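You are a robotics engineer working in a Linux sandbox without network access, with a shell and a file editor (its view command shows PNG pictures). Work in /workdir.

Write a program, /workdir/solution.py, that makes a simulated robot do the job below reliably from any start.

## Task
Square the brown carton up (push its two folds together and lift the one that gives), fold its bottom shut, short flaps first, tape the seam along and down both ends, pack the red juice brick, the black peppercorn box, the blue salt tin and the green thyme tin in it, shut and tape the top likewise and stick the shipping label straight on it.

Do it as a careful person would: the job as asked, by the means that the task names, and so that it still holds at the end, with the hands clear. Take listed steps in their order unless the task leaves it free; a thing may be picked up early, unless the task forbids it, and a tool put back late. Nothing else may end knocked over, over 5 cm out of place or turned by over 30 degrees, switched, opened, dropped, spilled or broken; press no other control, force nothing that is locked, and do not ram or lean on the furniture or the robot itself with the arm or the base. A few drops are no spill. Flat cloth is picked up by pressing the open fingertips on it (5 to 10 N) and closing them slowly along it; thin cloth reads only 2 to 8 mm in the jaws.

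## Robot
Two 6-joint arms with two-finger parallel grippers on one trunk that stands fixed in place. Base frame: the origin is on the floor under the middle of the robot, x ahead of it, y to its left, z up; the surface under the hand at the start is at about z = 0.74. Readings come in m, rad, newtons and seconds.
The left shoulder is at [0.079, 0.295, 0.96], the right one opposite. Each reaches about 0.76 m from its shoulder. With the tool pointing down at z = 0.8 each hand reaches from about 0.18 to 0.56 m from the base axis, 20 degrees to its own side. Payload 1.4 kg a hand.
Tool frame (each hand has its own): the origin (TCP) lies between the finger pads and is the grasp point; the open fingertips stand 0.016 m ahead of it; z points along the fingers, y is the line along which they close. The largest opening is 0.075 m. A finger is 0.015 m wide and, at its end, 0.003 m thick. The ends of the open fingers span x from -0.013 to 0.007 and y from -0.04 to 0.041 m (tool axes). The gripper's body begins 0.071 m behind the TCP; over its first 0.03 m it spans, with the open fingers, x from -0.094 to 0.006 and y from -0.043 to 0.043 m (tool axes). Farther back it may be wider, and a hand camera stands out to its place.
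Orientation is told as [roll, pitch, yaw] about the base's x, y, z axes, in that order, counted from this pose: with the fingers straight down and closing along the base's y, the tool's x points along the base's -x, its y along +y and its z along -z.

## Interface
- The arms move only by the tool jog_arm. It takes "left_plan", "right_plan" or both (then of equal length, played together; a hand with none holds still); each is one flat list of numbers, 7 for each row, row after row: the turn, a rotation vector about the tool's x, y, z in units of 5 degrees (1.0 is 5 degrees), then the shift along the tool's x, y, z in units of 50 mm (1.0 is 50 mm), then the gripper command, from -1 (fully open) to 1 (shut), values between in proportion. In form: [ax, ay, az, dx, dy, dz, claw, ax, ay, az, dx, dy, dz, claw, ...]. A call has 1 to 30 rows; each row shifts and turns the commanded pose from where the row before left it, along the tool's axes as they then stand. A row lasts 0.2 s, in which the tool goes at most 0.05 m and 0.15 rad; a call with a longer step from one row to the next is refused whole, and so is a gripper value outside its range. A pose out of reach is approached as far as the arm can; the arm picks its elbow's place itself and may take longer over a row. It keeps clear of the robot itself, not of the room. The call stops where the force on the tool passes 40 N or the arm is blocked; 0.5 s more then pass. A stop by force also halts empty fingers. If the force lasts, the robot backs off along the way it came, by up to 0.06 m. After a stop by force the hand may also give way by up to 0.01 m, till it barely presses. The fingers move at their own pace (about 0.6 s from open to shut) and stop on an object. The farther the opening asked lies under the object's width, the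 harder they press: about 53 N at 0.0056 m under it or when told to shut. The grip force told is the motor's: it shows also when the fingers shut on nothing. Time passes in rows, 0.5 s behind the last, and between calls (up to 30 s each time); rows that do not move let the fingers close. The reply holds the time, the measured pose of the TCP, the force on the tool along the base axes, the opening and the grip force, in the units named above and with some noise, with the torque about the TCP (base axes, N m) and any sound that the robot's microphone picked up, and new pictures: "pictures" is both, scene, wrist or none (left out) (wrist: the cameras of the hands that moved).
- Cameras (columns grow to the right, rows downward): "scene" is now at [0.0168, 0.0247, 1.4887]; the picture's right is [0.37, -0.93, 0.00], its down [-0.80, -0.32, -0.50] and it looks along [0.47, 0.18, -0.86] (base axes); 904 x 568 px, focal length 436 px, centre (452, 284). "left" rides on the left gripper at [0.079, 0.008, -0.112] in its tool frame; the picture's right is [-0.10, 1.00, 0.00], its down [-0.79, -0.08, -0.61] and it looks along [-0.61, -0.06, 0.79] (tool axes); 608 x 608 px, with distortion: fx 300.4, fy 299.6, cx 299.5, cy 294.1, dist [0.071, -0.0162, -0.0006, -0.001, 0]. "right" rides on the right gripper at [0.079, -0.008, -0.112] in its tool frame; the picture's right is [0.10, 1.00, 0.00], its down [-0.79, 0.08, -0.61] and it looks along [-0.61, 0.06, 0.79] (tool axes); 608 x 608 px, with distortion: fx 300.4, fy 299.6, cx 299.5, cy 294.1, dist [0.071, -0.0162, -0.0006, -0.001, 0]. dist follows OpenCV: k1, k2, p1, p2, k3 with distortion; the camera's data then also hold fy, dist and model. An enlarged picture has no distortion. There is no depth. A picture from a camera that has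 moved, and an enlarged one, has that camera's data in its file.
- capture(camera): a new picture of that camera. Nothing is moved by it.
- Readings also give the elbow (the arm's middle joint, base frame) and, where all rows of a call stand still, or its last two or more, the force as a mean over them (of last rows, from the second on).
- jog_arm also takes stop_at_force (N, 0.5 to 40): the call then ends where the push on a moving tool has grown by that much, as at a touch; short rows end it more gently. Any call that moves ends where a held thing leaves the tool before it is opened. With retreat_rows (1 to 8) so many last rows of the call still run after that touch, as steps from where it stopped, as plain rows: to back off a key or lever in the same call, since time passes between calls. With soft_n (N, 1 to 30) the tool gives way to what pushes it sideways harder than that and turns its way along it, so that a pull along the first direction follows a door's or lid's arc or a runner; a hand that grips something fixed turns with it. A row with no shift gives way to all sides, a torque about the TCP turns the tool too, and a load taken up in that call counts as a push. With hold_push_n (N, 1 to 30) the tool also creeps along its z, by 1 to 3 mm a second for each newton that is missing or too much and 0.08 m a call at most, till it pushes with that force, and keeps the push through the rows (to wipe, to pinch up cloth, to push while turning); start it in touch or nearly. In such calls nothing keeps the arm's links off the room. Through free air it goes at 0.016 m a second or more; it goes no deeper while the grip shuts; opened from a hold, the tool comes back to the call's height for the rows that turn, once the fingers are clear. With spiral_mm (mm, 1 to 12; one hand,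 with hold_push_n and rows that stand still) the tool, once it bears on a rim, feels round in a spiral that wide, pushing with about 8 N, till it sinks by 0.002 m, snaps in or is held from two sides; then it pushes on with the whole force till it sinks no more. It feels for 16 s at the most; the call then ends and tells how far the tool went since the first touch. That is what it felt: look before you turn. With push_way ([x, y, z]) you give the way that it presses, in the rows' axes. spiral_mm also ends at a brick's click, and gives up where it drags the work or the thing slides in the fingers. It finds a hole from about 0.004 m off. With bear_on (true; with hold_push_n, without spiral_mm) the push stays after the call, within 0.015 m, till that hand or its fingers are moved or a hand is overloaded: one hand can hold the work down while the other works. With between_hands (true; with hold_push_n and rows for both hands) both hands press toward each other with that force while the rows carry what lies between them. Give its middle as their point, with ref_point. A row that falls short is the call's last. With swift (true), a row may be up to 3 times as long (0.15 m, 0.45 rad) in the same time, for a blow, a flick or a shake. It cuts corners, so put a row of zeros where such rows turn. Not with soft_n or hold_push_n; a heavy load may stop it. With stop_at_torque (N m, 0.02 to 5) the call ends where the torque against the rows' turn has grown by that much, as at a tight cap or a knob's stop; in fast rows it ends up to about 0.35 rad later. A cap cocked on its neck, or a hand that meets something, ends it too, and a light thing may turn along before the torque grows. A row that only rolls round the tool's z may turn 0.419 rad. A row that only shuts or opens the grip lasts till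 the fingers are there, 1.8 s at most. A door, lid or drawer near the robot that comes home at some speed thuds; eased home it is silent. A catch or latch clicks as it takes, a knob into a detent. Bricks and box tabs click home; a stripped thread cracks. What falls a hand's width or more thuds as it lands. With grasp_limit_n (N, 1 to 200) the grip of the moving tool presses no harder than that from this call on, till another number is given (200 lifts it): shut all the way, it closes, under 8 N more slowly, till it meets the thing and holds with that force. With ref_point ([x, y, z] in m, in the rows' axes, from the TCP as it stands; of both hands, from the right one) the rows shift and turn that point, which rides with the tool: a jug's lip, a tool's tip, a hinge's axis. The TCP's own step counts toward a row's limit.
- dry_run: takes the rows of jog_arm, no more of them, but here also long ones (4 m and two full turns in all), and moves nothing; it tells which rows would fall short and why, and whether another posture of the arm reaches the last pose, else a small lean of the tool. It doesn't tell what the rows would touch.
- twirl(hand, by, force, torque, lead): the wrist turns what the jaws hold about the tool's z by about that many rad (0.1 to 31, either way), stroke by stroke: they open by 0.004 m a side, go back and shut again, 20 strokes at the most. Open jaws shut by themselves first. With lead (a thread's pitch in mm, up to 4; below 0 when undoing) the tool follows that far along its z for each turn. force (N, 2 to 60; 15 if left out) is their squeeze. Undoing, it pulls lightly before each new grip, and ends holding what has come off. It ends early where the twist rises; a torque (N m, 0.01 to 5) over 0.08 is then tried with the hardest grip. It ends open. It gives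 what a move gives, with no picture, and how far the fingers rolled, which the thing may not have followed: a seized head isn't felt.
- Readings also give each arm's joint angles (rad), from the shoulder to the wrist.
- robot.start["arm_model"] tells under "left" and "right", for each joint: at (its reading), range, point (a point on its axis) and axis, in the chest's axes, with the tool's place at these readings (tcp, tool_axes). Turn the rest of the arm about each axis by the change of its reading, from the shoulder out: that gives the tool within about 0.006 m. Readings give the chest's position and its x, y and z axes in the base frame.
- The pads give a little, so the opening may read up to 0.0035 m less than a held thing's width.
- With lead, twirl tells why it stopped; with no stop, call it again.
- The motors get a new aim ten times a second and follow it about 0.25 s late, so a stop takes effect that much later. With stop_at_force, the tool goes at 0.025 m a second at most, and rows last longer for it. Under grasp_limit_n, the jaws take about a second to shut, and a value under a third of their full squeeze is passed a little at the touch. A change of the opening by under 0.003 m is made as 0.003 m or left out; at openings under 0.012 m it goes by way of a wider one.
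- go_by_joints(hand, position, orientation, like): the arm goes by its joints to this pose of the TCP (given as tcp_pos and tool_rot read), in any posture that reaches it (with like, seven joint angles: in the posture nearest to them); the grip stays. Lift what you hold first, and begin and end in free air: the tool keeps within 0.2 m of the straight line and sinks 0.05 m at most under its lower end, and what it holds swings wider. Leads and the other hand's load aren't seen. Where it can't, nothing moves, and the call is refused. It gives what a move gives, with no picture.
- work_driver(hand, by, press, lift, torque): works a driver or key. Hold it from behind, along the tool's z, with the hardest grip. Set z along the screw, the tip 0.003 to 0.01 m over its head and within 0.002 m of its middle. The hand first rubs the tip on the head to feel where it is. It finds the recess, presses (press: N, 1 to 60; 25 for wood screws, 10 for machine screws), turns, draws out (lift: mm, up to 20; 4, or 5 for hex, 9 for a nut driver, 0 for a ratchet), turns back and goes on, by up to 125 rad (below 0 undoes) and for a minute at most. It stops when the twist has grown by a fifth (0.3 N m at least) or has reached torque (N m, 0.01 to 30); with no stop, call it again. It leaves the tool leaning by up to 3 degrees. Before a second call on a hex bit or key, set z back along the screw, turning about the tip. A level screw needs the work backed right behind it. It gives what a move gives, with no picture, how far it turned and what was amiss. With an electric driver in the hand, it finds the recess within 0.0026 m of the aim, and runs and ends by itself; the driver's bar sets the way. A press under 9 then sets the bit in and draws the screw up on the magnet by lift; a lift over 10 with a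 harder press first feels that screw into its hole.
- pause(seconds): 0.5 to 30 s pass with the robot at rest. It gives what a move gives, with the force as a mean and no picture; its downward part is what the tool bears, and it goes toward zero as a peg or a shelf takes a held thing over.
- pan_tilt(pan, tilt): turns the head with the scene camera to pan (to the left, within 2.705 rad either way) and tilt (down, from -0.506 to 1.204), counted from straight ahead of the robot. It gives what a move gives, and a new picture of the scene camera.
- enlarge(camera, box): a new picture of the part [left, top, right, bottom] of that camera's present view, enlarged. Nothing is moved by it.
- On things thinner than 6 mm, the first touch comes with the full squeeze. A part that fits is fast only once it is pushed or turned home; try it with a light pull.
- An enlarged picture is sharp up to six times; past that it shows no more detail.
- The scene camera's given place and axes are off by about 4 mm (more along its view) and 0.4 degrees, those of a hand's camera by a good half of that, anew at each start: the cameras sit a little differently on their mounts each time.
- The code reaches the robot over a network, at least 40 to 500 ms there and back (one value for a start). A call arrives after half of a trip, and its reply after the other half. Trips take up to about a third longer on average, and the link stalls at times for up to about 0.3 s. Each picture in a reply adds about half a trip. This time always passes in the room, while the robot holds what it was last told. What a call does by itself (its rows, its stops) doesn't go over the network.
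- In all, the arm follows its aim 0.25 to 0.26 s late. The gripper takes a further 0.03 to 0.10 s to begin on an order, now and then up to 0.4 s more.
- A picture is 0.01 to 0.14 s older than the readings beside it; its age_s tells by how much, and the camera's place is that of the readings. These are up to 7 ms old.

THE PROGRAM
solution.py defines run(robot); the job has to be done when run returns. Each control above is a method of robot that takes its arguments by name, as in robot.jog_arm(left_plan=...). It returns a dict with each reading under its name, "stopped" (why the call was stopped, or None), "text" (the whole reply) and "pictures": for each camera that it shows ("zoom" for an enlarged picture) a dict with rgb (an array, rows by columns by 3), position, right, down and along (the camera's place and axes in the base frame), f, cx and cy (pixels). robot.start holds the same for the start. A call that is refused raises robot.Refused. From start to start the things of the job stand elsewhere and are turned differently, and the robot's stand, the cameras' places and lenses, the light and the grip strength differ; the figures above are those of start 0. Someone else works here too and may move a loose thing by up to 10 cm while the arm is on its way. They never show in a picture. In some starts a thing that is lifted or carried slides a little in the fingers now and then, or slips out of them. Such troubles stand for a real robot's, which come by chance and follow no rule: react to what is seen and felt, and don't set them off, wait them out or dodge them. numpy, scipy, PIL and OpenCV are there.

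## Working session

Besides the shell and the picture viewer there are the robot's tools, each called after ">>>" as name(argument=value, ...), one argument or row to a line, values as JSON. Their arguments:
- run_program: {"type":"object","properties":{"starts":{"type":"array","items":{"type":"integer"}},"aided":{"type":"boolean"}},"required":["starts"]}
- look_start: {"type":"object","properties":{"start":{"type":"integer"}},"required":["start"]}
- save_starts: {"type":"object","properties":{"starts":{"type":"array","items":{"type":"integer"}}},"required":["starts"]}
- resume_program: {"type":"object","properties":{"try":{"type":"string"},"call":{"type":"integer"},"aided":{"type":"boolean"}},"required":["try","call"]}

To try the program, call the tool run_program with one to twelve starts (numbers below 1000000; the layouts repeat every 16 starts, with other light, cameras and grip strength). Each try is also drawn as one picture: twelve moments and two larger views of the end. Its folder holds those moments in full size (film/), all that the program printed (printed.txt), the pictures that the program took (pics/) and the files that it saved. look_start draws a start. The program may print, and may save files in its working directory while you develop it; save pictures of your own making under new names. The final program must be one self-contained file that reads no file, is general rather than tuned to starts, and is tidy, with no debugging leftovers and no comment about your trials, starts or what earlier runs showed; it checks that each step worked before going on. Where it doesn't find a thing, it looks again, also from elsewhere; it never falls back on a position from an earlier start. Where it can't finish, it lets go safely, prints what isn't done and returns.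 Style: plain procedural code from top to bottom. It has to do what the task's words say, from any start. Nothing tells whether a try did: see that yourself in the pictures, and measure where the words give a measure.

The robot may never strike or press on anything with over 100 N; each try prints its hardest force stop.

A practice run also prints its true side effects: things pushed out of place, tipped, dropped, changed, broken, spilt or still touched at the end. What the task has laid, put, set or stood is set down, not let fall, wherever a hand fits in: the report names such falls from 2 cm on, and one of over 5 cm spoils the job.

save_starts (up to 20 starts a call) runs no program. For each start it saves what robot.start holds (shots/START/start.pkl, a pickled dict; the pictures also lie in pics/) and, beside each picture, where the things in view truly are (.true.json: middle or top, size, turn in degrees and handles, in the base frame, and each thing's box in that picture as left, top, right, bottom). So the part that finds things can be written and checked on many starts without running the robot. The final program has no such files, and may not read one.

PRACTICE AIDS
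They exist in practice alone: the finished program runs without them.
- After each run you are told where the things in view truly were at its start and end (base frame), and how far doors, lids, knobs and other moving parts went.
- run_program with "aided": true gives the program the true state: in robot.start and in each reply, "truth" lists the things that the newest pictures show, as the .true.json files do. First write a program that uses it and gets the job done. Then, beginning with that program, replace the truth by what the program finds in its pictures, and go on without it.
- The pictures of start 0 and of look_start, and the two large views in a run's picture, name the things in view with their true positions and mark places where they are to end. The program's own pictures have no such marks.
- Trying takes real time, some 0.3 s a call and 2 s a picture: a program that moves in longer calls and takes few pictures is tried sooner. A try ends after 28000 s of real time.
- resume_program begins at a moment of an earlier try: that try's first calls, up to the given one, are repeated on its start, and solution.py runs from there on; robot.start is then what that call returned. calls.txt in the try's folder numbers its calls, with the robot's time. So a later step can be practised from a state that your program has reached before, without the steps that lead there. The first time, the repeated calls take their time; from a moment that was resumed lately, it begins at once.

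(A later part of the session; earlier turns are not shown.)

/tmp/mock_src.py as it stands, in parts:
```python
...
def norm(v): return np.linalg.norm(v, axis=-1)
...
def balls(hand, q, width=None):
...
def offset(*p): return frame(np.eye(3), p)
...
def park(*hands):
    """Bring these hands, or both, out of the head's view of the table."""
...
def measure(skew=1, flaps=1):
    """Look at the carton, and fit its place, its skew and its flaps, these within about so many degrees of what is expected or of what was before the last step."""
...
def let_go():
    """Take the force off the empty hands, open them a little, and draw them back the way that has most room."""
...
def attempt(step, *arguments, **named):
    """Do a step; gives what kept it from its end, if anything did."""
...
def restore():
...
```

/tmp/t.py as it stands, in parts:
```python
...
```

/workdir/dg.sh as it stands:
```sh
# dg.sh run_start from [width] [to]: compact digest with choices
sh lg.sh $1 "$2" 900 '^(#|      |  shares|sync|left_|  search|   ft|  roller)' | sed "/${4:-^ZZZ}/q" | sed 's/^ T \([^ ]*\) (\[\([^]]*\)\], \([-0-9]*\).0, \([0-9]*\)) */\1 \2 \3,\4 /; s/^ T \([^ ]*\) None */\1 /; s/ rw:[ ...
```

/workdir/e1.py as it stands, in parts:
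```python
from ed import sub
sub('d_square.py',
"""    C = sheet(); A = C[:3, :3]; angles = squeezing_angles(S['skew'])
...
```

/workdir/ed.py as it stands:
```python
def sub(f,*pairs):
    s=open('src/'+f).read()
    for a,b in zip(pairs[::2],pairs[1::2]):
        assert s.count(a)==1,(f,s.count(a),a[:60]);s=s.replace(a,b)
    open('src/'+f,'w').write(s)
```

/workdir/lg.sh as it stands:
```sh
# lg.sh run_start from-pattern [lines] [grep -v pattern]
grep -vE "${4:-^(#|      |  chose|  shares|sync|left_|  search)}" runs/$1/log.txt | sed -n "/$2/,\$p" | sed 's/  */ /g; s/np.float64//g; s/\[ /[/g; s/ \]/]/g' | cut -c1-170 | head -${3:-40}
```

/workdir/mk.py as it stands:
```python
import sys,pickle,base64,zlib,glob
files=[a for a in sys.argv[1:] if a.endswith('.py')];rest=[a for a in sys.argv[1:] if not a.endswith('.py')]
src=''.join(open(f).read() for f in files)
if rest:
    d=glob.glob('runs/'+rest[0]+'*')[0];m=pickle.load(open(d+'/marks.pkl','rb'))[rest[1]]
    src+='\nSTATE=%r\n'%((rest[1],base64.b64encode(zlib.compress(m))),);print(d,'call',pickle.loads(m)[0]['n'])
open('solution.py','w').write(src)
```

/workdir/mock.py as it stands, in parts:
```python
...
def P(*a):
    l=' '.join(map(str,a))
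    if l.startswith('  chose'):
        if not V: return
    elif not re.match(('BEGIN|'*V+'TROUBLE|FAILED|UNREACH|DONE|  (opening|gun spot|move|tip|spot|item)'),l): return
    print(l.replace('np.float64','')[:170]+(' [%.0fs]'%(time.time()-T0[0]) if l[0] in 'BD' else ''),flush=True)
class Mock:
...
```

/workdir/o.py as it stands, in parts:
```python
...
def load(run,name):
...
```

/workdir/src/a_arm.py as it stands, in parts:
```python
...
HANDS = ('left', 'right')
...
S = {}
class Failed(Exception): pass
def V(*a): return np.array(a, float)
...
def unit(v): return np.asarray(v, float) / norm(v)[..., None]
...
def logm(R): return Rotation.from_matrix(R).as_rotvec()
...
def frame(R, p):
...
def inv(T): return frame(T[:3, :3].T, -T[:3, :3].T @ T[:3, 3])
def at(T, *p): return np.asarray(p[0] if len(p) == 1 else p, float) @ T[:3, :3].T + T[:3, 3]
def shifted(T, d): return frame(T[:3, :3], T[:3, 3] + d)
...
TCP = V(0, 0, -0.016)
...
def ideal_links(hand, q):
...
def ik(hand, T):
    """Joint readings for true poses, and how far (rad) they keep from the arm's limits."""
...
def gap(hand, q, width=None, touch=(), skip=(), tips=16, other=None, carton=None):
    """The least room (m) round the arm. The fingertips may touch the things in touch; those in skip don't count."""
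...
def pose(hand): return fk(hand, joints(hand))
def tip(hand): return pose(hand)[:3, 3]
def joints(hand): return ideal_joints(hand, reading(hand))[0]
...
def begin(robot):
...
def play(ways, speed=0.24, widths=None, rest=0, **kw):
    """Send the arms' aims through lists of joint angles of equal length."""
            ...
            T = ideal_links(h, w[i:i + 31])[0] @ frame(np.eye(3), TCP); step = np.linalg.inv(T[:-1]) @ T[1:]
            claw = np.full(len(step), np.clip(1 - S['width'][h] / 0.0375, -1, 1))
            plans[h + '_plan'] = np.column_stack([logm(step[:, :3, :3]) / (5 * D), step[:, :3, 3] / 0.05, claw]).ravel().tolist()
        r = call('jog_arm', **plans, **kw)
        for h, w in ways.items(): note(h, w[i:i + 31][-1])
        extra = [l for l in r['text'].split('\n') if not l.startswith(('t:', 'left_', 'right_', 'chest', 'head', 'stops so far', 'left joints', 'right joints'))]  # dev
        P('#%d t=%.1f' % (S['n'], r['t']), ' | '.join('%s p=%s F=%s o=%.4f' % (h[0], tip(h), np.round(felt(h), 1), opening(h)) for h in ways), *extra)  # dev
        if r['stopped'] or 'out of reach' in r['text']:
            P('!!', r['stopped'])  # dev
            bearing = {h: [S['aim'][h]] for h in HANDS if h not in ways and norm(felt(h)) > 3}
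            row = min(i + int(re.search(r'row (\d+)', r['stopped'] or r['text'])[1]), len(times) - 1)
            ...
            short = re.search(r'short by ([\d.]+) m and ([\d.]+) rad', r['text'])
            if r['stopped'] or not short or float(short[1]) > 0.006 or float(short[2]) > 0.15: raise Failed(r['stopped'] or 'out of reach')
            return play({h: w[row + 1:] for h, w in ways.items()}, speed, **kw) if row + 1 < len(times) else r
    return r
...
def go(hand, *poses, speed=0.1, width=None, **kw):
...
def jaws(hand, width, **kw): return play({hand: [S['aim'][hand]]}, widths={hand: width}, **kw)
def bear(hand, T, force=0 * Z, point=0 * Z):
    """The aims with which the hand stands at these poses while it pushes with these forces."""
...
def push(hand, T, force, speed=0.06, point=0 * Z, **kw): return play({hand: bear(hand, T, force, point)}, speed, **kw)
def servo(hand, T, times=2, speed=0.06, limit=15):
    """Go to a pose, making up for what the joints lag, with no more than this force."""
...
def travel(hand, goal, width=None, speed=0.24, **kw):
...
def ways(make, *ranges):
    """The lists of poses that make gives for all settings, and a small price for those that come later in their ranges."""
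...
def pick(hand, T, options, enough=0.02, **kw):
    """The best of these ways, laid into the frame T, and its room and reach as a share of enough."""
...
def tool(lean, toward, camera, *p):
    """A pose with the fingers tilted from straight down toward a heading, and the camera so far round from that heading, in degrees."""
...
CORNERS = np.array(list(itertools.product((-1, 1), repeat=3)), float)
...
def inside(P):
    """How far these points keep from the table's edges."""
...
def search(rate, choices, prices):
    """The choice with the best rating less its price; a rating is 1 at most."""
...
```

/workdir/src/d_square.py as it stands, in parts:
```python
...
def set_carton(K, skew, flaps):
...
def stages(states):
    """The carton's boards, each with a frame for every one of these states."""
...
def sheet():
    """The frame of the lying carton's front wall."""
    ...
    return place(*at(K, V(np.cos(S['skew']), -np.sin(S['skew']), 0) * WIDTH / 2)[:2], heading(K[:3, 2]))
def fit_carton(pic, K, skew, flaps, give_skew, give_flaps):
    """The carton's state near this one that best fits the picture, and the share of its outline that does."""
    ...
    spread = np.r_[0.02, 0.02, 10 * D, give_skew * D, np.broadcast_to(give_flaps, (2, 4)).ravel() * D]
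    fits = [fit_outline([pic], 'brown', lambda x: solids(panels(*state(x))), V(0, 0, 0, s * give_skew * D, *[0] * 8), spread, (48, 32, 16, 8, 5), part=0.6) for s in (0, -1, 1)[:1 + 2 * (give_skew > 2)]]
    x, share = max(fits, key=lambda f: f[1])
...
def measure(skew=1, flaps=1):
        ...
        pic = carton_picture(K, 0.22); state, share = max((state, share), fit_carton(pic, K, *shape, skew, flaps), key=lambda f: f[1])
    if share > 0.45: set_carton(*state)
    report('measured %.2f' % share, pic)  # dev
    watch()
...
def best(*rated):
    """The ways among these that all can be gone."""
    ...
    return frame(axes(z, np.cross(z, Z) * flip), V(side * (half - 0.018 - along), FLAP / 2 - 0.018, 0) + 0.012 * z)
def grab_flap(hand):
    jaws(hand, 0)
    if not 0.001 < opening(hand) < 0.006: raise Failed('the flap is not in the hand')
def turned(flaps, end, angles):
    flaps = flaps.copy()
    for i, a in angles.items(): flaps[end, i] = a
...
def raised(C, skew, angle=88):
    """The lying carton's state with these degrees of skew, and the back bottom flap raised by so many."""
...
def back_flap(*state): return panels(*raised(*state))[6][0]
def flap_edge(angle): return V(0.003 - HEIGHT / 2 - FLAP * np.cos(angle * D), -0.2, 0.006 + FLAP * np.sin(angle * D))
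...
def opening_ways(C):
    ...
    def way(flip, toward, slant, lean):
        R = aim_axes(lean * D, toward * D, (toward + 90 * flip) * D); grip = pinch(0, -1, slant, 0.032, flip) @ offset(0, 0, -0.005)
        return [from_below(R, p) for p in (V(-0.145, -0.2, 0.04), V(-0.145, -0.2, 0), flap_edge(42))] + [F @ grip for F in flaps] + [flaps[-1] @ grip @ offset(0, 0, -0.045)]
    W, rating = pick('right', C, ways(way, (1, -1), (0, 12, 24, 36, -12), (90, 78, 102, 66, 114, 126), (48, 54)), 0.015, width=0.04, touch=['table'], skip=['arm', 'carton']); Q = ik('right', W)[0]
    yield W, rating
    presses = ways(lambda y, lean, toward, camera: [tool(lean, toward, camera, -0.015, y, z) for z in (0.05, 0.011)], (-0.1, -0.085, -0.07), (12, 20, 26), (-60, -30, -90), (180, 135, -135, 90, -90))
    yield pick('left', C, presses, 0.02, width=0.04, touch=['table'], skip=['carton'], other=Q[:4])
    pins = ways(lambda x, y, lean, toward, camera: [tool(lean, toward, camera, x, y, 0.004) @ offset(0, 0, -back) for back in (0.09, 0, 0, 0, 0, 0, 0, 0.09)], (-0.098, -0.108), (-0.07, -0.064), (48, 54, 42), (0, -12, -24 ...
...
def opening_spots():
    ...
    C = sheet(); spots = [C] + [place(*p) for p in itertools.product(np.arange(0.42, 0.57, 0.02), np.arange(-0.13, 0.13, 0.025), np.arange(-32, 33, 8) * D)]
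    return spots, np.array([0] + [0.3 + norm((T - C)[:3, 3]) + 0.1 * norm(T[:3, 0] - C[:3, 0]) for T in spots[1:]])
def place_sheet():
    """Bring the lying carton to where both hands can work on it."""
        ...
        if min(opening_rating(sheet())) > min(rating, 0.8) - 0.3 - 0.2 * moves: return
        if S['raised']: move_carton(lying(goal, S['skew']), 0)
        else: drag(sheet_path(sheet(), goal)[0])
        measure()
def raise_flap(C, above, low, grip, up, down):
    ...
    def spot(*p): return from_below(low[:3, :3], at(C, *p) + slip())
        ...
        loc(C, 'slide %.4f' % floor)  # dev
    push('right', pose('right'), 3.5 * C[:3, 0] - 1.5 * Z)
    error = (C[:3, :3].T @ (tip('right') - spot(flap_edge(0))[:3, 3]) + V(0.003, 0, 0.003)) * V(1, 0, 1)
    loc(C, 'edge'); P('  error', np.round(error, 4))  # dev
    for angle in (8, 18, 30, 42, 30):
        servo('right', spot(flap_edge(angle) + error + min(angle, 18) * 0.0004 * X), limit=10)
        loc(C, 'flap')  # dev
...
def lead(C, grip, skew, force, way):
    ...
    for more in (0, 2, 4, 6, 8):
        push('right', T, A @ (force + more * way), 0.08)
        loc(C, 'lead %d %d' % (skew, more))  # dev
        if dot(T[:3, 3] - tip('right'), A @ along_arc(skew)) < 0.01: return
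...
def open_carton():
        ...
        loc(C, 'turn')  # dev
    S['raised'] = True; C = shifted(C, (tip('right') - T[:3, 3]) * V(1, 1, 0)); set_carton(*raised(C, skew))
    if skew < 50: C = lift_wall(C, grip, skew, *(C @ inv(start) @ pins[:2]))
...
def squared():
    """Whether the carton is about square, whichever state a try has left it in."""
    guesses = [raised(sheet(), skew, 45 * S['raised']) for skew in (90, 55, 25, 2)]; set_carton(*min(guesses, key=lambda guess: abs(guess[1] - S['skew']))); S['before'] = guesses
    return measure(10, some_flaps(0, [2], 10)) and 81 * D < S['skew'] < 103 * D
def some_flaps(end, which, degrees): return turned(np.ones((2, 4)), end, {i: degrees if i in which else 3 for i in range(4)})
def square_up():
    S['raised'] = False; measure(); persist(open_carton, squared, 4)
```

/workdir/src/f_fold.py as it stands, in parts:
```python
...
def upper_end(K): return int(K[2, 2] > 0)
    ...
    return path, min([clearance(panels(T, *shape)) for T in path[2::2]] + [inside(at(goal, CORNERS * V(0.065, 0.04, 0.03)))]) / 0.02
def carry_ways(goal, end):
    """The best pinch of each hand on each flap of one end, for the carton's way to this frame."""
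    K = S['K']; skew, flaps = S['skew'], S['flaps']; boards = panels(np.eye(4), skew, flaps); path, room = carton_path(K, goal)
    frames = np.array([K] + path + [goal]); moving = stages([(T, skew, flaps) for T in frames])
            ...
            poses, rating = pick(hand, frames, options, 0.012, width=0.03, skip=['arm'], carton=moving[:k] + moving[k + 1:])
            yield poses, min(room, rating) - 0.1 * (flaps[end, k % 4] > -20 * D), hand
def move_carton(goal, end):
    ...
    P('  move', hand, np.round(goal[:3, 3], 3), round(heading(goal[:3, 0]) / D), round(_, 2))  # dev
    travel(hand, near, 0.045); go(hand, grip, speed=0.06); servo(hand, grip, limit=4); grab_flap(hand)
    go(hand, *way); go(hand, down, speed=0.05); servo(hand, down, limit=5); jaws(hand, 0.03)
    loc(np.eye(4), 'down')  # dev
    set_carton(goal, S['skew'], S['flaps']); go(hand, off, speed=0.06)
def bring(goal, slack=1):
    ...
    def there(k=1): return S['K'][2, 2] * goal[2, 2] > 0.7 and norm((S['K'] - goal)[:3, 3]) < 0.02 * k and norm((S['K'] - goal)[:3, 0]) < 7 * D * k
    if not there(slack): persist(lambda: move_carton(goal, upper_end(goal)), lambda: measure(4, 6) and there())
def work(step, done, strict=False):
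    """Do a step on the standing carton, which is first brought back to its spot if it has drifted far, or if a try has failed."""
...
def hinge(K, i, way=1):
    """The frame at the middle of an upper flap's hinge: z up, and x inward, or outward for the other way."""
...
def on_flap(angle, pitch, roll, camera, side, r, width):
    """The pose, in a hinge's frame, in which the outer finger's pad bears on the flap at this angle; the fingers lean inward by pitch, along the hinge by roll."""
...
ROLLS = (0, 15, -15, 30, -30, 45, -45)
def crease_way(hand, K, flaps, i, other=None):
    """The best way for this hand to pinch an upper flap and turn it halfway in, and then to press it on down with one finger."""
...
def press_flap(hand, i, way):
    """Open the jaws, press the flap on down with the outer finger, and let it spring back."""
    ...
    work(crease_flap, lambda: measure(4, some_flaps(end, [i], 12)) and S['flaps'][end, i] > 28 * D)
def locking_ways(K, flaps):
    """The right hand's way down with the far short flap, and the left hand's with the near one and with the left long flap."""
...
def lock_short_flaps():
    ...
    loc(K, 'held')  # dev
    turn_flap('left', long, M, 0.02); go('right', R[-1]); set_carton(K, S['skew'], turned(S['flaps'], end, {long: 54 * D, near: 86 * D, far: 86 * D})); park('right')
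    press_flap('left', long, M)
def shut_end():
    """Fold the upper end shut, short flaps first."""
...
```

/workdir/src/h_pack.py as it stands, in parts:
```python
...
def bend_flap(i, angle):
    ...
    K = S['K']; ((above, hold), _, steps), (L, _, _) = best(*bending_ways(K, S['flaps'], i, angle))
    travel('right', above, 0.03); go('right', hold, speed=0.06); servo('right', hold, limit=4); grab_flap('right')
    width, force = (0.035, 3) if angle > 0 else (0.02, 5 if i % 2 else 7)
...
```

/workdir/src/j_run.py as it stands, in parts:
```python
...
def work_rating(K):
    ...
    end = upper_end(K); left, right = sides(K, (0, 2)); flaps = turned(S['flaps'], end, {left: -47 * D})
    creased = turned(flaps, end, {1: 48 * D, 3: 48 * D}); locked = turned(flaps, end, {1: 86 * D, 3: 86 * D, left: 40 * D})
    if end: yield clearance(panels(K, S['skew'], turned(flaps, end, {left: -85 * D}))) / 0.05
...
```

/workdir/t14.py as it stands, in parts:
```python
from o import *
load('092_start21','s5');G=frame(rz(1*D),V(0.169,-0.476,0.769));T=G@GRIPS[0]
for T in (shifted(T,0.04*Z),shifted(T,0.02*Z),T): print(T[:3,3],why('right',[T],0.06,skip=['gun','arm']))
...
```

```bash
cd /workdir && cat > /tmp/e.py <<'EOF'
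from ed import sub
sub('a_arm.py',"""            P('!!', r['stopped'])  # dev
""","""            P('!!', r['stopped'], *[(np.round(w[i], 2), np.round(w[min(i + int(re.search(r'row (\\d+)', r['stopped'] or r['text'])[1]), len(w) - 1)], 2), np.round(joints(h), 2), r[h + '_joint angles']) for h, w in ways.items() if r['stopped']])  # dev
""")
EOF
python /tmp/e.py; cat > /tmp/probe.py <<'EOF'
def open_carton0(): pass
def run(robot):
    begin(robot); restore()
    def stop(*a): raise Failed('x')
    globals()['lift_wall']=stop; S['raised']=False; measure(); attempt(open_carton); let_go(); park(); rng=np.random.default_rng(0); out=[]
    S['things']={k:S['things'][k] for k in ('mast','plate','table')}
    for k in range(10):
        while True:
            T=tool(rng.uniform(0,50),rng.uniform(-90,30),rng.choice([180,90,-90,135,-135]),rng.uniform(0.36,0.48),rng.uniform(-0.12,0.05),1.0); q,m=ik('left',T)
            if m>0.1 and gap('left',q)>0.03: break
        travel('left',q,0.04); hand='right'; q0=S['sent'][hand]
        Q,m=ik(hand,np.array([tool(rng.uniform(0,55),rng.uniform(-20,100),rng.choice([180,90,-90,135,-135]),*(T[:3,3]+rng.normal(size=3)*V(0.08,0.08,0.04)-0.05*Y)) for _ in range(3000)])); Q=Q[m>0.1]
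        g=gap(hand,Q); Q=Q[(g>-0.025)&(g<0.035)&(gap(hand,Q,skip=['arm'])>0.04)]; n=0
        for q in Q:
            if gap(hand,np.linspace(q0,q,31)[:-6]).min()<0.03: continue
            W=q0+(q-q0)*(1-np.linspace(1,0,31)**2)[:,None]
            A = ideal_links(hand, W)[0] @ frame(np.eye(3), TCP); step = np.linalg.inv(A[:-1]) @ A[1:]
            plan=np.column_stack([logm(step[:, :3, :3]) / (5 * D), step[:, :3, 3] / 0.05, 0*np.ones(30)]).ravel().tolist()
            out.append((S['sent']['left'],W,robot.dry_run(right_plan=plan)['text'],S['width']['right'])); n+=1
            if n>=50: break
    pickle.dump(out,open('probe.pkl','wb'))
EOF
python mk.py src/*.py /tmp/probe.py 094_start17 s2 && python -c "import solution"
```

```text
runs/094_start17 call 109
```

>>> resume_program(
  try="094_start17",
  call=109,
  aided=true,
)

```text
start 17: the program ran to its end; ended at 323 s after 556 calls; force stops 0; side effects: none; picture: runs/095_start17/film.png
truly, at the start (base frame, m): brown carton middle [0.413, 0.04, 0.742], turned -105.0 degrees; red juice brick middle [0.348, 0.387, 0.758], turned 56.0 degrees; brown carton inside top [0.368, 0.053, 0.818], turned -105.0 degrees; black peppercorn box middle [0.453, 0.229, 0.755], turned -18.0 degrees; blue salt tin middle [0.536, 0.399, 0.76], turned -25.0 degrees; green thyme tin middle [0.343, 0.261, 0.759], turned 39.0 degrees; shipping label middle [0.557, 0.246, 0.815], turned -96.0 degrees; brown carton back bottom flap middle [0.286, -0.081, 0.751], turned to 0.0 degrees (shut 90.0, open 0.0); brown carton front bottom flap middle [0.325, 0.064, 0.742], turned to 0.0 degrees (shut 90.0, open 0.0); brown carton left bottom flap middle [0.337, 0.092, 0.748], turned to 0.0 degrees (shut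 90.0, open 0.0); brown carton back wall middle [0.375, -0.104, 0.751], turned to 178.0 degrees (shut 90.0, open 0.0); brown carton left wall middle [0.421, 0.07, 0.748], turned to 2.0 degrees (shut 90.0, open 0.0); brown carton back top flap middle [0.463, -0.128, 0.751], turned to 0.0 degrees (shut 90.0, open 0.0); brown carton front top flap middle [0.502, 0.017, 0.742], turned to 0.0 degrees (shut 90.0, open 0.0); brown carton left top flap middle [0.506, 0.047, 0.748], turned to 0.0 degrees (shut 90.0, open 0.0); label feeder middle [0.583, 0.244, 0.777], turned -96.0 degrees
truly, at the end (base frame, m): brown carton middle [0.472, -0.023, 0.742], turned -83.0 degrees; red juice brick middle [0.348, 0.387, 0.758], turned 56.0 degrees; brown carton inside top [0.425, -0.029, 0.818], turned -83.0 degrees; black peppercorn box middle [0.453, 0.229, 0.755], turned -18.0 degrees; blue salt tin middle [0.536, 0.399, 0.76], turned -25.0 degrees; green thyme tin middle [0.343, 0.261, 0.759], turned 39.0 degrees; shipping label middle [0.557, 0.246, 0.815], turned -96.0 degrees; brown carton left wall middle [0.468, 0.007, 0.748], turned to 2.0 degrees (shut 90.0, open 0.0); brown carton left bottom flap middle [0.381, -0.003, 0.748], turned to 0.0 degrees (shut 90.0, open 0.0); brown carton front bottom flap middle [0.381, -0.034, 0.742], turned to 0.0 degrees (shut 90.0, open 0.0); brown carton left top flap middle [0.555, 0.017, 0.748], turned to 0.0 degrees (shut 90.0, open 0.0); brown carton front top flap middle [0.562, -0.013, 0.742], turned to 0.1 degrees (shut 90.0, open 0.0); brown carton back bottom flap middle [0.399, -0.183, 0.76], turned to -13.6 degrees (shut 90.0, open 0.0); brown carton back wall middle [0.489, -0.172, 0.751], turned to 178.0 degrees (shut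 90.0, open 0.0); brown carton back top flap middle [0.58, -0.162, 0.751], turned to 0.0 degrees (shut 90.0, open 0.0); brown carton right bottom flap middle [0.405, -0.212, 0.744], turned to -0.0 degrees (shut 90.0, open 0.0)
truly, parts that move: brown carton back bottom flap turns from 90 (shut) to 0 (open) degrees: 0 at the start, -35.7 to 0.2 on the way, -13.6 at the end; brown carton front bottom flap turns from 90 (shut) to 0 (open) degrees: 0 at the start, 0 to 0 on the way, 0 at the end; brown carton left bottom flap turns from 90 (shut) to 0 (open) degrees: 0 at the start, 0 to 0 on the way, 0 at the end; brown carton back wall turns from 90 (shut) to 0 (open) degrees: 178 at the start, 178 to 178 on the way, 178 at the end; brown carton left wall turns from 90 (shut) to 0 (open) degrees: 2 at the start, 2 to 2 on the way, 2 at the end; brown carton back top flap turns from 90 (shut) to 0 (open) degrees: 0 at the start, 0 to 0 on the way, 0 at the end; brown carton front top flap turns from 90 (shut) to 0 (open) degrees: 0 at the start, 0 to 0.1 on the way, 0.1 at the end; brown carton left top flap turns from 90 (shut) to 0 (open) degrees: 0 at the start, 0 to 0 on the way, 0 at the end
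```

```bash
cd /workdir && f() { sed 's/  */ /g; s/\[ /[/g; s/ \]/]/g; s/\([ ,[(-]\)0\./\1./g; s/; the commanded pose is now the measured one//' | cut -c1-${1:-150}; }; grep -B3 -A1 "^!! \|TROUBLE" runs/095_start17/log.txt | f 200 | tail -9; cat > /tmp/an.py <<'EOF'
from o import *
load('092_start21','s1'); S['held']={h:None for h in HANDS}; S['fix'] = {h: np.zeros(24) for h in HANDS}; SAG=0
out=pickle.load(open('runs/095_start17/probe.pkl','rb')); L=[];ok=[]
def parts(ql,q,w):
    P,r=balls('right',q,0.0375);O,o=balls('left',ql,0.04); d=norm(P[:,None]-O[None])-r[:,None]-o; k=np.unravel_index(d.argmin(),d.shape)
    return round(float(d.min()),3),int(k[0]),int(k[1])
for ql,W,t,w in out:
    m=re.search(r'\(row (\d+): ([^;]*)',t)
    if m: L.append(parts(ql,W[int(m[1])],w)+(m[2][-9:],) if 'other' not in m[2] else parts(ql,W[int(m[1])],w))
    else: ok.append(parts(ql,W[-1],w)[0])
L.sort(reverse=True); print(len(L),len(ok),np.round([l[0] for l in L],3)[::8]); print(str(L[:30]).replace(' ','')); print(np.histogram(ok,np.arange(-0.03,0.05,0.01))[0])
EOF
python /tmp/an.py
```

```text
 T flap ([.473, -.024, .742], -84.0, 0) bbf:-29
 l [-.013 -.098 .011] [-.1 -.4 -14.3] r [-.086 -.208 .056] [2. 2.1 5.3]
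#147 t=223.3 r p=[.3972 -.2353 .8033] F=[2.7 2.5 3.4] o=0.0403 right hand out of reach, approached as far as the arm can: row 2 (row 2: the arm would meet the other arm; short by .007 m and .0 rad)
!! None
 ft [.3, .6, 13.2] [-5.6, -2.2, -6.3]
TROUBLE out of reach
sync right [2. -.4 .] 224.2 t: 224.2
13 487 [ 0.015 -0.004]
[(0.015,34,2),(0.004,26,32),(0.003,48,49),(0.002,49,48),(-0.0,49,32),(-0.003,49,23),(-0.004,49,49),(-0.004,49,35),(-0.004,49,24),(-0.01,46,49),(-0.011,49,32),(-0.016,49,34),(-0.018,49,49)]
[  5  39  56  79  83 110  66]
```

```bash
cd /workdir && f() { sed 's/  */ /g; s/\[ /[/g; s/ \]/]/g; s/\([ ,[(-]\)0\./\1./g; s/; the commanded pose is now the measured one//; s/np.float64//g; s/bf:/:/g; s/, /,/g' | cut -c1-${1:-150}; }; awk '/MARK creased0/{f=1} f' runs/094_start17/log.txt | grep -v '^#\|^   ft\|^sync' | sed '/== measured/q' | f 110 | sed -n '2,5p;16,60p' | paste -sd'|' | sed 's/| l /l/g; s/ T //g'; echo; SKIP='fold' sh dg.sh 094_start16 'MARK creased0' 1300
```

```text
STEP placed_step 368 608| chose right [(0,0),(-20.0),(.034),90] .004 {}| chose left [(45,45),0,(.022),-90] .008 {}| chose left [70,-.088,-90,-30] .0116 {'table': ((.012),11),'plate': ((.012),11),'mast': ((.012),11),'carton': |fold ([.387,-.124,.869],-20.0,90) b:-46 l:104 lw:87 r:96 rw:87l[.052 .019 -.054] [-3. -1.1 6.4] r [-.004 -.034 -.044] [-.1 .7 1.5]|held ([.387,-.122,.869],-20.0,90) b:-46 l:97 lw:88 r:97 rw:88l[.085 .02 -.123] [1.9 .9 -2.4] r [-.003 -.033 -.042] [.5 .4 2.1]|turn ([.388,-.121,.869],-20.0,90) b:-33 l:97 lw:88 r:97 rw:88l[.084 .106 -.098] [4.4 3. 5.6] r [-.003 -.032 -.043] [.5 .2 2.]|turn ([.388,-.121,.869],-21.0,90) b:-18 l:97 lw:88 r:97 rw:88l[.084 .094 -.103] [4.8 2.4 5.2] r [-.003 -.032 -.043] [.5 .2 2.1]|turn ([.388,-.121,.869],-21.0,90) b:-4 l:97 lw:88 r:97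 rw:88l[.085 .08 -.105] [3.1 1.6 6.5] r [-.003 -.032 -.043] [.5 .2 2.1]|turn ([.388,-.121,.869],-21.0,90) b:11 l:97 lw:88 r:96 rw:88l[.085 .066 -.104] [3. 1.2 7.2] r [-.003 -.032 -.043] [.5 .2 2.1]|turn ([.388,-.121,.869],-21.0,90) b:26 l:97 lw:88 r:96 rw:88l[.085 .051 -.1] [1. .7 7.8] r [-.003 -.032 -.043] [.5 .2 2.1]|turn ([.388,-.121,.869],-21.0,90) b:40 l:97 lw:88 r:96 rw:88l[.084 .041 -.093] [1.2 .4 7.3] r [-.003 -.032 -.043] [.5 .2 2.2]|turn ([.388,-.121,.869],-21.0,90) b:55 l:97 lw:88 r:96 rw:88l[.084 .032 -.083] [-.3 .1 6.9] r [-.003 -.032 -.043] [.4 .2 2.2]|press ([.388,-.12,.869],-21.0,90) b:56 l:86 lw:88 r:89l[.084 .022 -.07] [.6 -1.3 6.2] r [-.016 -.348 -.286] [.2 -.2 -.3]|press ([.387,-.123,.869],-21.0,90) b:60 ftf:3 l:86 lw:88 r:89l[.083 .019 -.069] [-1.1 -2. 9.3] r [-.016 -.348 -.286] [.2 -.2 -.4]|press ([.387,-.123,.869],-21.0,90) b:61 ftf:3 l:87 lw:88 r:89l[.083 .018 -.067] [-1. -1.7 12.9] r [-.016 -.348 -.286] [.2 -.2 -.4]|press ([.386,-.123,.869],-20.0,90) b:65 ftf:3 l:96 lw:87 r:89l[.083 .017 -.063] [-.6 -1.5 15.6] r [-.016 -.348 -.286] [.2 -.2 -.4]|press ([.386,-.124,.869],-20.0,90) b:65 ftf:4 l:88 lw:87 r:89l[.081 .019 -.066] [-2.5 -2.9 10.8] r [-.016 -.348 -.286] [.2 -.2 -.4]|press ([.386,-.124,.869],-20.0,90) b:66 ftf:4 l:88 lw:87 r:89l[.081 .018 -.065] [-2.1 -2.6 14.5] r [-.016 -.348 -.286] [.2 -.1 -.4]|!! None|TROUBLE out of reach|left_tcp_pos: [.3222,-.0032,.9506]|left_tool_rot: [1.171,-1.011,-1.281]|left_ft_force: [.7,-.9,.9]|left_moment: [-.04,-.07,.| chose left [1,.5] .005 {}|left_tcp_pos: [.3075,.3764,1.1544]|left_tool_rot: [.002,-.743,.3]|left_ft_force: [-1.9,-1.0,-5.3]|left_moment: [.05,-.03,.01]| shares [.83 .66]| == measured .83 front wall err [-1. -. -.] K [.414 -.052 .869] long axis 160.4 skew 87.5 [[0,86,32,86],[6,0,0

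MARK creased0 272|STEP placed_step 272 488| chose right [(0,0),-20.0,.034,90] .004 {}| chose left [(45,45),0,.012,-90] .008 {}| chose left [70,-.088,-90,-15] .0097 {'table': (.01,11),'plate': (.01,11),'mast': (.01,11),'carton': (.01,9),'leaflet': (.01,11),'label': ((|held .362,-.056,.869 -29,90 b:-46 l:98 lw:88 r:97|press .362,-.078,.869 -25,90 b:30 ftf:3 l:80 lw:87 r:88|press .363,-.089,.869 -24,90 b:20 btf:-3 ftf:3 l:78 lw:87 r:88|press .364,-.095,.869 -24,90 b:17 btf:-3 ftf:3 l:78 lw:87 r:88| M .61 K [.399 -.025 .869] 156.8 skew 86.8 [[-2,43,-48,43],[2,0,-1,1]]|STEP placed_step 309 544|STEP <lambda> 309 544| chose left [1,45,0,-1] .012 {}| chose right [1,60,0,1] .0115 {'reach': (.11,10,[1.3,.3,1.4,1.4,-.5,-1.4])}| chose left [1,15,.05,1] -1.0686 {'reach': (-.69,10,[-.2,1.1,1.1,2.2,-1.0,-1.0]),'carton': (-.018,8)}| chose right [-1,60,.05,1] .0086 {'carton': (.009,10)}| chose left [-1,45,0,1] .012 {}| chose right [-1,-15,.05,1] -1.0584 {'reach': (-.58,0,[1.3,1.2,1.3,-2.1,-1.4,-2.0]),'table': (.002,0),'plate': (.002,0),'mast': (.002,0),'ca| chose left [-1,45,.025,1] .012 {}| chose right [1,60,.05,-1] .012 {}| move left [.405 .015 .869] 155 1.0|TROUBLE the flap is not in the hand| chose left [.3,1] .0032 {'carton': (.003,0)}| M .58 K [.399 -.025 .869] 156.8 skew 86.8 [[-2,43,-48,4
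```

```bash
cd /workdir && f() { sed 's/  */ /g; s/\[ /[/g; s/ \]/]/g; s/\([ ,[(-]\)0\./\1./g; s/; the commanded pose is now the measured one//; s/np.float64//g; s/bf:/:/g; s/, /,/g' | cut -c1-${1:-150}; }; awk '/MARK creased0/{f=1} f' runs/094_start16/log.txt | grep -v '^#\|^   ft\|^sync' | sed '/== measured/q' | f 110 | sed -n '6,36p' | paste -sd'|' | sed 's/| l /l/g; s/ T //g; s/ lw:.. / /g; s/ rw:..//g';  grep "== meas" runs/094_start16/log.txt | sed -n 6,7p | f
```

```text
fold ([.36,-.05,.869],-27.0,90) b:-46 l:50 r:45l[.072 .012 -.097] [-.3 .5 .1] r [-.028 -.029 -.102] [.4 -.4 -.4]|fold ([.36,-.054,.869],-29.0,90) b:-46 l:63 r:60l[.057 .011 -.077] [-3.1 -.8 3.6] r [-.014 -.034 -.087] [1.2 .2 -.6]|fold ([.362,-.056,.869],-29.0,90) b:-46 l:82 r:66l[.052 .01 -.065] [-3.9 -1. 6.6] r [-.009 -.033 -.081] [1.2 .3 -.3]|fold ([.362,-.056,.869],-29.0,90) b:-46 l:104 r:78l[.052 .01 -.052] [-2.3 -.7 5.8] r [-.004 -.033 -.067] [1.2 .5 .6]|fold ([.362,-.056,.869],-29.0,90) b:-46 l:104 r:89l[.052 .01 -.052] [-2.3 -.7 5.8] r [-.003 -.033 -.053] [.9 .7 1.3]|fold ([.362,-.056,.869],-29.0,90) b:-46 l:105 r:96l[.052 .01 -.052] [-2.2 -.7 5.8] r [-.003 -.033 -.044] [.4 .9 1.8]|held ([.362,-.056,.869],-29.0,90) b:-46 l:98 r:97l[.083 .014 -.122] [4. 1.9 -3.5] r [-.003 -.033 -.042] [.9 .7 2.4]|turn ([.361,-.055,.869],-29.0,90) b:-34 l:98 r:97l[.084 .107 -.096] [.8 1.7 9.5] r [-.002 -.032 -.042] [.7 .5 2.4]|turn ([.361,-.055,.869],-29.0,90) b:-20 l:98 r:97l[.085 .095 -.102] [.6 1.6 8.] r [-.002 -.032 -.042] [.7 .5 2.4]|turn ([.362,-.055,.869],-29.0,90) b:-5 l:98 r:97l[.085 .082 -.104] [2.3 1.9 6.2] r [-.002 -.032 -.042] [.7 .5 2.4]|turn ([.362,-.055,.869],-29.0,90) b:10 l:98 r:97l[.085 .067 -.104] [1.1 1.2 7.] r [-.002 -.032 -.042] [.7 .4 2.3]|turn ([.362,-.055,.869],-30.0,90) b:25 l:98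 r:97l[.085 .054 -.1] [.7 1. 7.9] r [-.002 -.032 -.043] [.7 .4 2.3]|turn ([.363,-.055,.869],-30.0,90) b:41 l:98 r:97l[.085 .041 -.095] [-1.5 .8 9.1] r [-.003 -.031 -.043] [.8 .3 2.3]|turn ([.365,-.053,.869],-30.0,90) b:56 l:98 r:97l[.084 .033 -.084] [1.2 -.3 8.] r [-.003 -.029 -.043] [.8 -. 2.3]|press ([.362,-.078,.869],-25.0,90) b:30 ftf:3 l:80 r:88l[.084 .023 -.069] [.5 -1.9 6.] r [-.1 -.392 -.266] [-.2 -.6 -.2]|press ([.363,-.089,.869],-24.0,90) b:20 btf:-3 ftf:3 l:78 r:88
 == measured .82 front wall err [-. 2. -.] K [.399 .018 .869] long axis 153.2 skew 85.8 [[-2,43,-46,43],[0,0,-1,1]]
 == measured .61 front wall err [. . -.] K [.399 -.025 .869] long axis 156.8 skew 86.8 [[-2,43,-48,43],[2,0,-1,1]]
```

```bash
cd /workdir && cat > /tmp/e.py <<'EOF'
from ed import sub
s=open('src/f_fold.py').read()
a=s.index('def crease_way(');b=s.index('def locking_ways(')
s=s[:a]+'''# How a pinched flap goes on from half shut, as its angle, the fingers' pitch and their opening: under the outer finger, or still pinched.
PRESSES = [[(angle, -54 + (last + 54) * part, width) for angle, part, width in ((64, 0.33, 0.018), (76, 0.67, 0.028), (88, 1, 0.035))] for last in (0, -15, -30)]
TURNS = [[(angle, -angle, 0) for angle in (65, 75, 42)]]
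def crease_way(hand, K, flaps, i, other=None):
    """The best way for this hand to pinch an upper flap, turn it halfway in and take it on; beside the other hand it stays pinched."""
    end = upper_end(K); first = [(a, -a, 0) for a in np.linspace(min(flaps[end, i] / D, 45), 54, 5 + 3 * (flaps[end, i] < -20 * D))]
    endings = PRESSES[:1 + 2 * (i % 2)] if other is None else TURNS
    def clear_of(T): return shifted(T, 0.042 * unit(unit(T[:3, 3] * V(1, 0, 1)) - T[:3, 2] / 2))
    def way(roll, side, camera, k):
        T = [on_flap(angle * D, pitch, roll, camera, side, 0.056, width) for angle, pitch, width in first + endings[k]]
        return [clear_of(T[0])] + T + [shifted(T[-1], V(-0.02, 0, 0.075)) if other is None else clear_of(T[-1])]
    yielding = turned(flaps, end, {k: 80 * D for k in (0, 2) if flaps[end, k] > 20 * D})
    moving = stages([(K, S['skew'], turned(yielding, end, {i: angle * D})) for angle, *_ in [first[0], *first, *endings[0], [42]]])
    options = ways(way, ROLLS + (60, -60, 70, -70), (0, 0.02, -0.02, 0.04, -0.04) if i % 2 else (0, 0.04, -0.04, 0.075, -0.075, 0.088, -0.088), (90, -90), range(len(endings)))
    return *pick(hand, hinge(K, i), options, 0.012, width=0.035 if other is None else 0.006, touch=['carton'], tips=12, skip=['arm'] * (other is None), other=other, carton=moving), hand
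def crease_ways(K, flaps, i): return max((crease_way(hand, K, flaps, i) for hand in HANDS), key=lambda w: w[1])
def pinch_flap(hand, near, grip): travel(hand, near, 0.04); go(hand, grip, speed=0.06); servo(hand, grip, limit=4); grab_flap(hand)
def turn_flap(hand, i, way, lever):
    """Turn a pinched upper flap along this way, pressing the carton on the table so far inward of the hinge."""
    for T in way:
        push(hand, T, -7 * Z, point=at(inv(T), at(hinge(S['K'], i), lever, 0, 0))); feel_flap(hand)
        loc(S['K'], 'turn')  # dev
def crease(i):
    """Fold an upper flap in with one hand, and let it spring back to about half shut."""
    end = upper_end(S['K'])
    def crease_flap():
        way, _, hand = best(crease_ways(S['K'], S['flaps'], i))[0]
        pinch_flap(hand, *way[:2]); turn_flap(hand, i, way[2:-4], 0.04 if i % 2 else 0.06)
        for T, (_, _, width) in zip(way[-4:-1], PRESSES[0]):
            for force in (5, 8, 11):
                push(hand, T, -force * Z, widths={hand: width})
                loc(S['K'], 'press')  # dev
                if tip(hand)[2] - T[2, 3] < 0.01: break
        play({hand: bear(hand, way[-2:-5:-1])}, 0.08); go(hand, way[-1])
        set_carton(S['K'], S['skew'], turned(S['flaps'], end, {k: 43 * D for k in ([i] if i % 2 else (0, 2))}))
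    work(crease_flap, lambda: measure(4, some_flaps(end, [i], 12)) and S['flaps'][end, i] > 28 * D)
'''+s[b:]
open('src/f_fold.py','w').write(s)
sub('f_fold.py',"""    turn_flap('left', long, M, 0.02); go('right', R[-1]); set_carton(K, S['skew'], turned(S['flaps'], end, {long: 54 * D, near: 86 * D, far: 86 * D})); park('right')
    press_flap('left', long, M)
""","""    pinch_flap('left', *M[:2]); turn_flap('left', long, M[2:-4], 0.02); go('right', R[-1]); turn_flap('left', long, M[-4:-2], 0.03)
    set_carton(K, S['skew'], turned(S['flaps'], end, {long: 37 * D, near: 86 * D, far: 86 * D})); park('right')
    turn_flap('left', long, M[[-4, -2]], 0); push('left', M[-2], 0 * Z); jaws('left', 0.02); go('left', M[-1])
""","- 0.1 * (flaps[end, k % 4] > -20 * D), hand","- 0.1 * (flaps[end, k % 4] > -20 * D) - 0.3 * (flaps[end, k % 4] > 15 * D), hand",
"""    K = S['K']; skew, flaps = S['skew'], S['flaps']; boards =""","""    K = S['K']; skew, flaps = S['skew'], S['flaps']; goal = landing(goal); boards =""",
"def carry_ways(goal, end):",'''def landing(goal):
    """This frame for the carton, or one beside it that is wholly on the table if the carton is tipped on its way there."""
    tipped = norm(S['K'][2, :3] - goal[2, :3]) > 0.5
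    return shifted(goal, tipped * max(0.005 - inside(at(goal, CORNERS * V(LENGTH, WIDTH, HEIGHT) / 2)), 0) * S['at']['table'][:3, 0])
def carry_ways(goal, end):''',
"    set_carton(goal, S['skew'], S['flaps']); go(hand, off, speed=0.06)","    set_carton(landing(goal), S['skew'], S['flaps']); go(hand, off, speed=0.06)",
"lambda: measure(4, 6) and there())","lambda: measure(4, 6) and there(), 4)",
"    travel(hand, near, 0.045); go(hand, grip, speed=0.06); servo(hand, grip, limit=4); grab_flap(hand)\n    go(hand, *way);","    pinch_flap(hand, near, grip); go(hand, *way); feel_flap(hand);")
sub('h_pack.py',"travel('right', above, 0.03); go('right', hold, speed=0.06); servo('right', hold, limit=4); grab_flap('right')","pinch_flap('right', above, hold)")
sub('j_run.py',"left: 40 * D})","left: 37 * D})")
sub('a_arm.py',"float(short[1]) > 0.006","float(short[1]) > 0.01")
sub('d_square.py',
"""def grab_flap(hand):
    jaws(hand, 0)
    if not""","""def feel_flap(hand):
    if not""",
"""raise Failed('the flap is not in the hand')
""","""raise Failed('the flap is not in the hand')
def grab_flap(hand): jaws(hand, 0); feel_flap(hand)
""",
"(0, 12, 24, 36, -12), (90, 78","(0, 12, -12, 24), (90, 78","min(angle, 18) * 0.0004 * X","min(angle, 18) * 0.0002 * X","@ offset(0, 0, -0.005)\n","@ offset(0, 0, -0.002)\n",
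"touch=['table'], skip=['carton'], other=Q[:4])","touch=['table'], skip=['carton'], other=[*Q[:4], ik('right', shifted(W[2], C[:3, :3] @ V(0.02, 0.005, 0.02)))[0]])",
"[0.3 + norm((T - C)[:3, 3]) + 0.1 * norm(T[:3, 0] - C[:3, 0]) for T in spots[1:]]","[0.3 + 0.5 * norm((T - C)[:3, 3]) + 0.1 * norm(T[:3, 0] - C[:3, 0]) + 2 * abs(T[0, 3] - 0.485) for T in spots[1:]]",
"        if S['raised']: move_carton","        if S['skew'] > 12 * D or flap_is_up(): move_carton",
"def place_sheet():","def flap_is_up(): return S['flaps'][0, 2] < -30 * D\ndef place_sheet():",
"""    push('right', pose('right'), 3.5 * C[:3, 0] - 1.5 * Z)
    error = (C[:3, :3].T @ (tip('right') - spot(flap_edge(0))[:3, 3]) + V(0.003, 0, 0.003)) * V(1, 0, 1)
""","""    flat = S['flaps'][0, 2] > -6 * D; push('right', pose('right'), 3.5 * flat * C[:3, 0] - 1.5 * Z)
    error = (C[:3, :3].T @ (tip('right') - spot(flap_edge(0))[:3, 3]) + V(0.003, 0, 0.003)) * V(flat, 0, 1)
""",
"        push('right', T, A @ (force + more * way), 0.08)\n","        push('right', T, A @ (force + more * way), 0.08); feel_flap('right')\n",
"""    if S['raised']:
        T = back_flap(C, skew, 42) @ grip; travel('right', T @ offset(0, 0, -0.045), 0.055); go('right', T, speed=0.06); servo('right', T, limit=4); grab_flap('right')
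""","""    if flap_is_up():
        T = back_flap(C, skew, 42) @ grip; pinch_flap('right', T @ offset(0, 0, -0.045), T, 0.055)
""",
"    S['raised'] = True; C = shifted","    feel_flap('right'); C = shifted",
"[raised(sheet(), skew, 45 * S['raised']) for skew in (90, 55, 25, 2)]","[raised(sheet(), *state) for state in ((90, 45), (55, 45), (25, 45), (2, 45), (2, 20), (2, 0))]",
"    S['raised'] = False; measure();","    measure();",
"def fit_carton(pic, K, skew, flaps, give_skew, give_flaps):","def fit_carton(pic, K, skew, flaps, give_skew, give_flaps, reaches=(48, 32, 16, 8, 5)):","spread, (48, 32, 16, 8, 5), part=0.6)","spread, reaches, part=0.6)",
"    if share > 0.45: set_carton(*state)\n","""    for i in (0, 2, 1, 3) * 2:
        if share > 0.74: break
        K, a, f = state; end = int(K[2, 2] > 0.7); fits = [fit_carton(pic, K, a, turned(f, end, {i: angle * D}), 1, 4, (10, 5)) for angle in range(-60, 91, 15)]
        state, share = max([(state, share), *[fit for fit in fits if fit[1] > share + 0.02]], key=lambda fit: fit[1])
    if share > 0.45: set_carton(*state)
""")
sub('f_fold.py',"def pinch_flap(hand, near, grip): travel(hand, near, 0.04);","def pinch_flap(hand, near, grip, width=0.04): travel(hand, near, width);")
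EOF
python /tmp/e.py; sh b.sh; sed -i 's/,.near spread.*else ..,round/,round/' /tmp/t.py; python /tmp/t.py | sed 's/np.float64//g; s/  */ /g' | cut -c1-90 | paste -sd'|'; ls runs/094_start16/pics | awk -F_ '$1>=300 && $1<=312' | grep png | tr '\n' ' '
```

```text
 chose right [(0, 0), (-20.0), (0.034), 90] 0.004 {}| chose left [(45, 45), 0, (0.012), -90] 0.008 {}| chose left [70, -0.088, -90, 0] 0.012 {}| chose left [-45, 0, 90, 0] 0.012 {}|0 0.415 -0.045 162 [1. 1. 1.] right 1.0 0.4|0 0.4 -0.045 162 [1. 1. 1.] right 1.0 0.3|0 0.43 -0.045 162 [1. 1. 1.] right 1.0 0.3|0 0.415 -0.085 162 [1. 1. 1.] right 1.0 0.3|0 0.415 -0.005 162 [1. 1. 1.] right 1.0 0.3|0 0.415 -0.045 155 [1. 1. 1.] right 1.0 0.3|0 0.415 -0.045 169 [1. 1. 0.9] right 1.0 0.3|0 0.445 -0.045 162 [1. 1. 1.] right 1.0 0.3|0 0.43 -0.045 155 [1. 1. 1.] right 1.0 0.3| chose right [(0, 0), (-20.0), (0.028), 90] 0.004 {}| chose left [(45, 45), 0, (0.022), 90] 0.008 {}| chose left [45, -0.075, -90, 0] -0.0111 {'table': ((0.007), 10), 'plate': ((0.007), 10), | chose left [-30, 0.04, 90, 0] 0.012 {}|1 0.415 -0.045 162 [ 1. 1. -0.9] right 1.0 0.3|1 0.4 -0.045 162 [ 1. 1. -0.9] right 1.0 0.3|1 0.43 -0.045 162 [ 1. 1. -0.2] right 1.0 0.3|1 0.415 -0.085 162 [ 1. 1. -1.] right 1.0 0.3|1 0.415 -0.005 162 [ 1. 1. -0.9] right 1.0 0.3|1 0.415 -0.045 155 [ 1. 1. -0.9] right 1.0 0.3|1 0.415 -0.045 169 [ 1. 1. -0.6] right 1.0 0.3|1 0.445 -0.045 162 [1. 1. 0.4] right 1.0 0.3|1 0.43 -0.045 155 [ 1. 1. -0.4] right 1.0 0.3
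303_zoom.png 304_scene.png 
```

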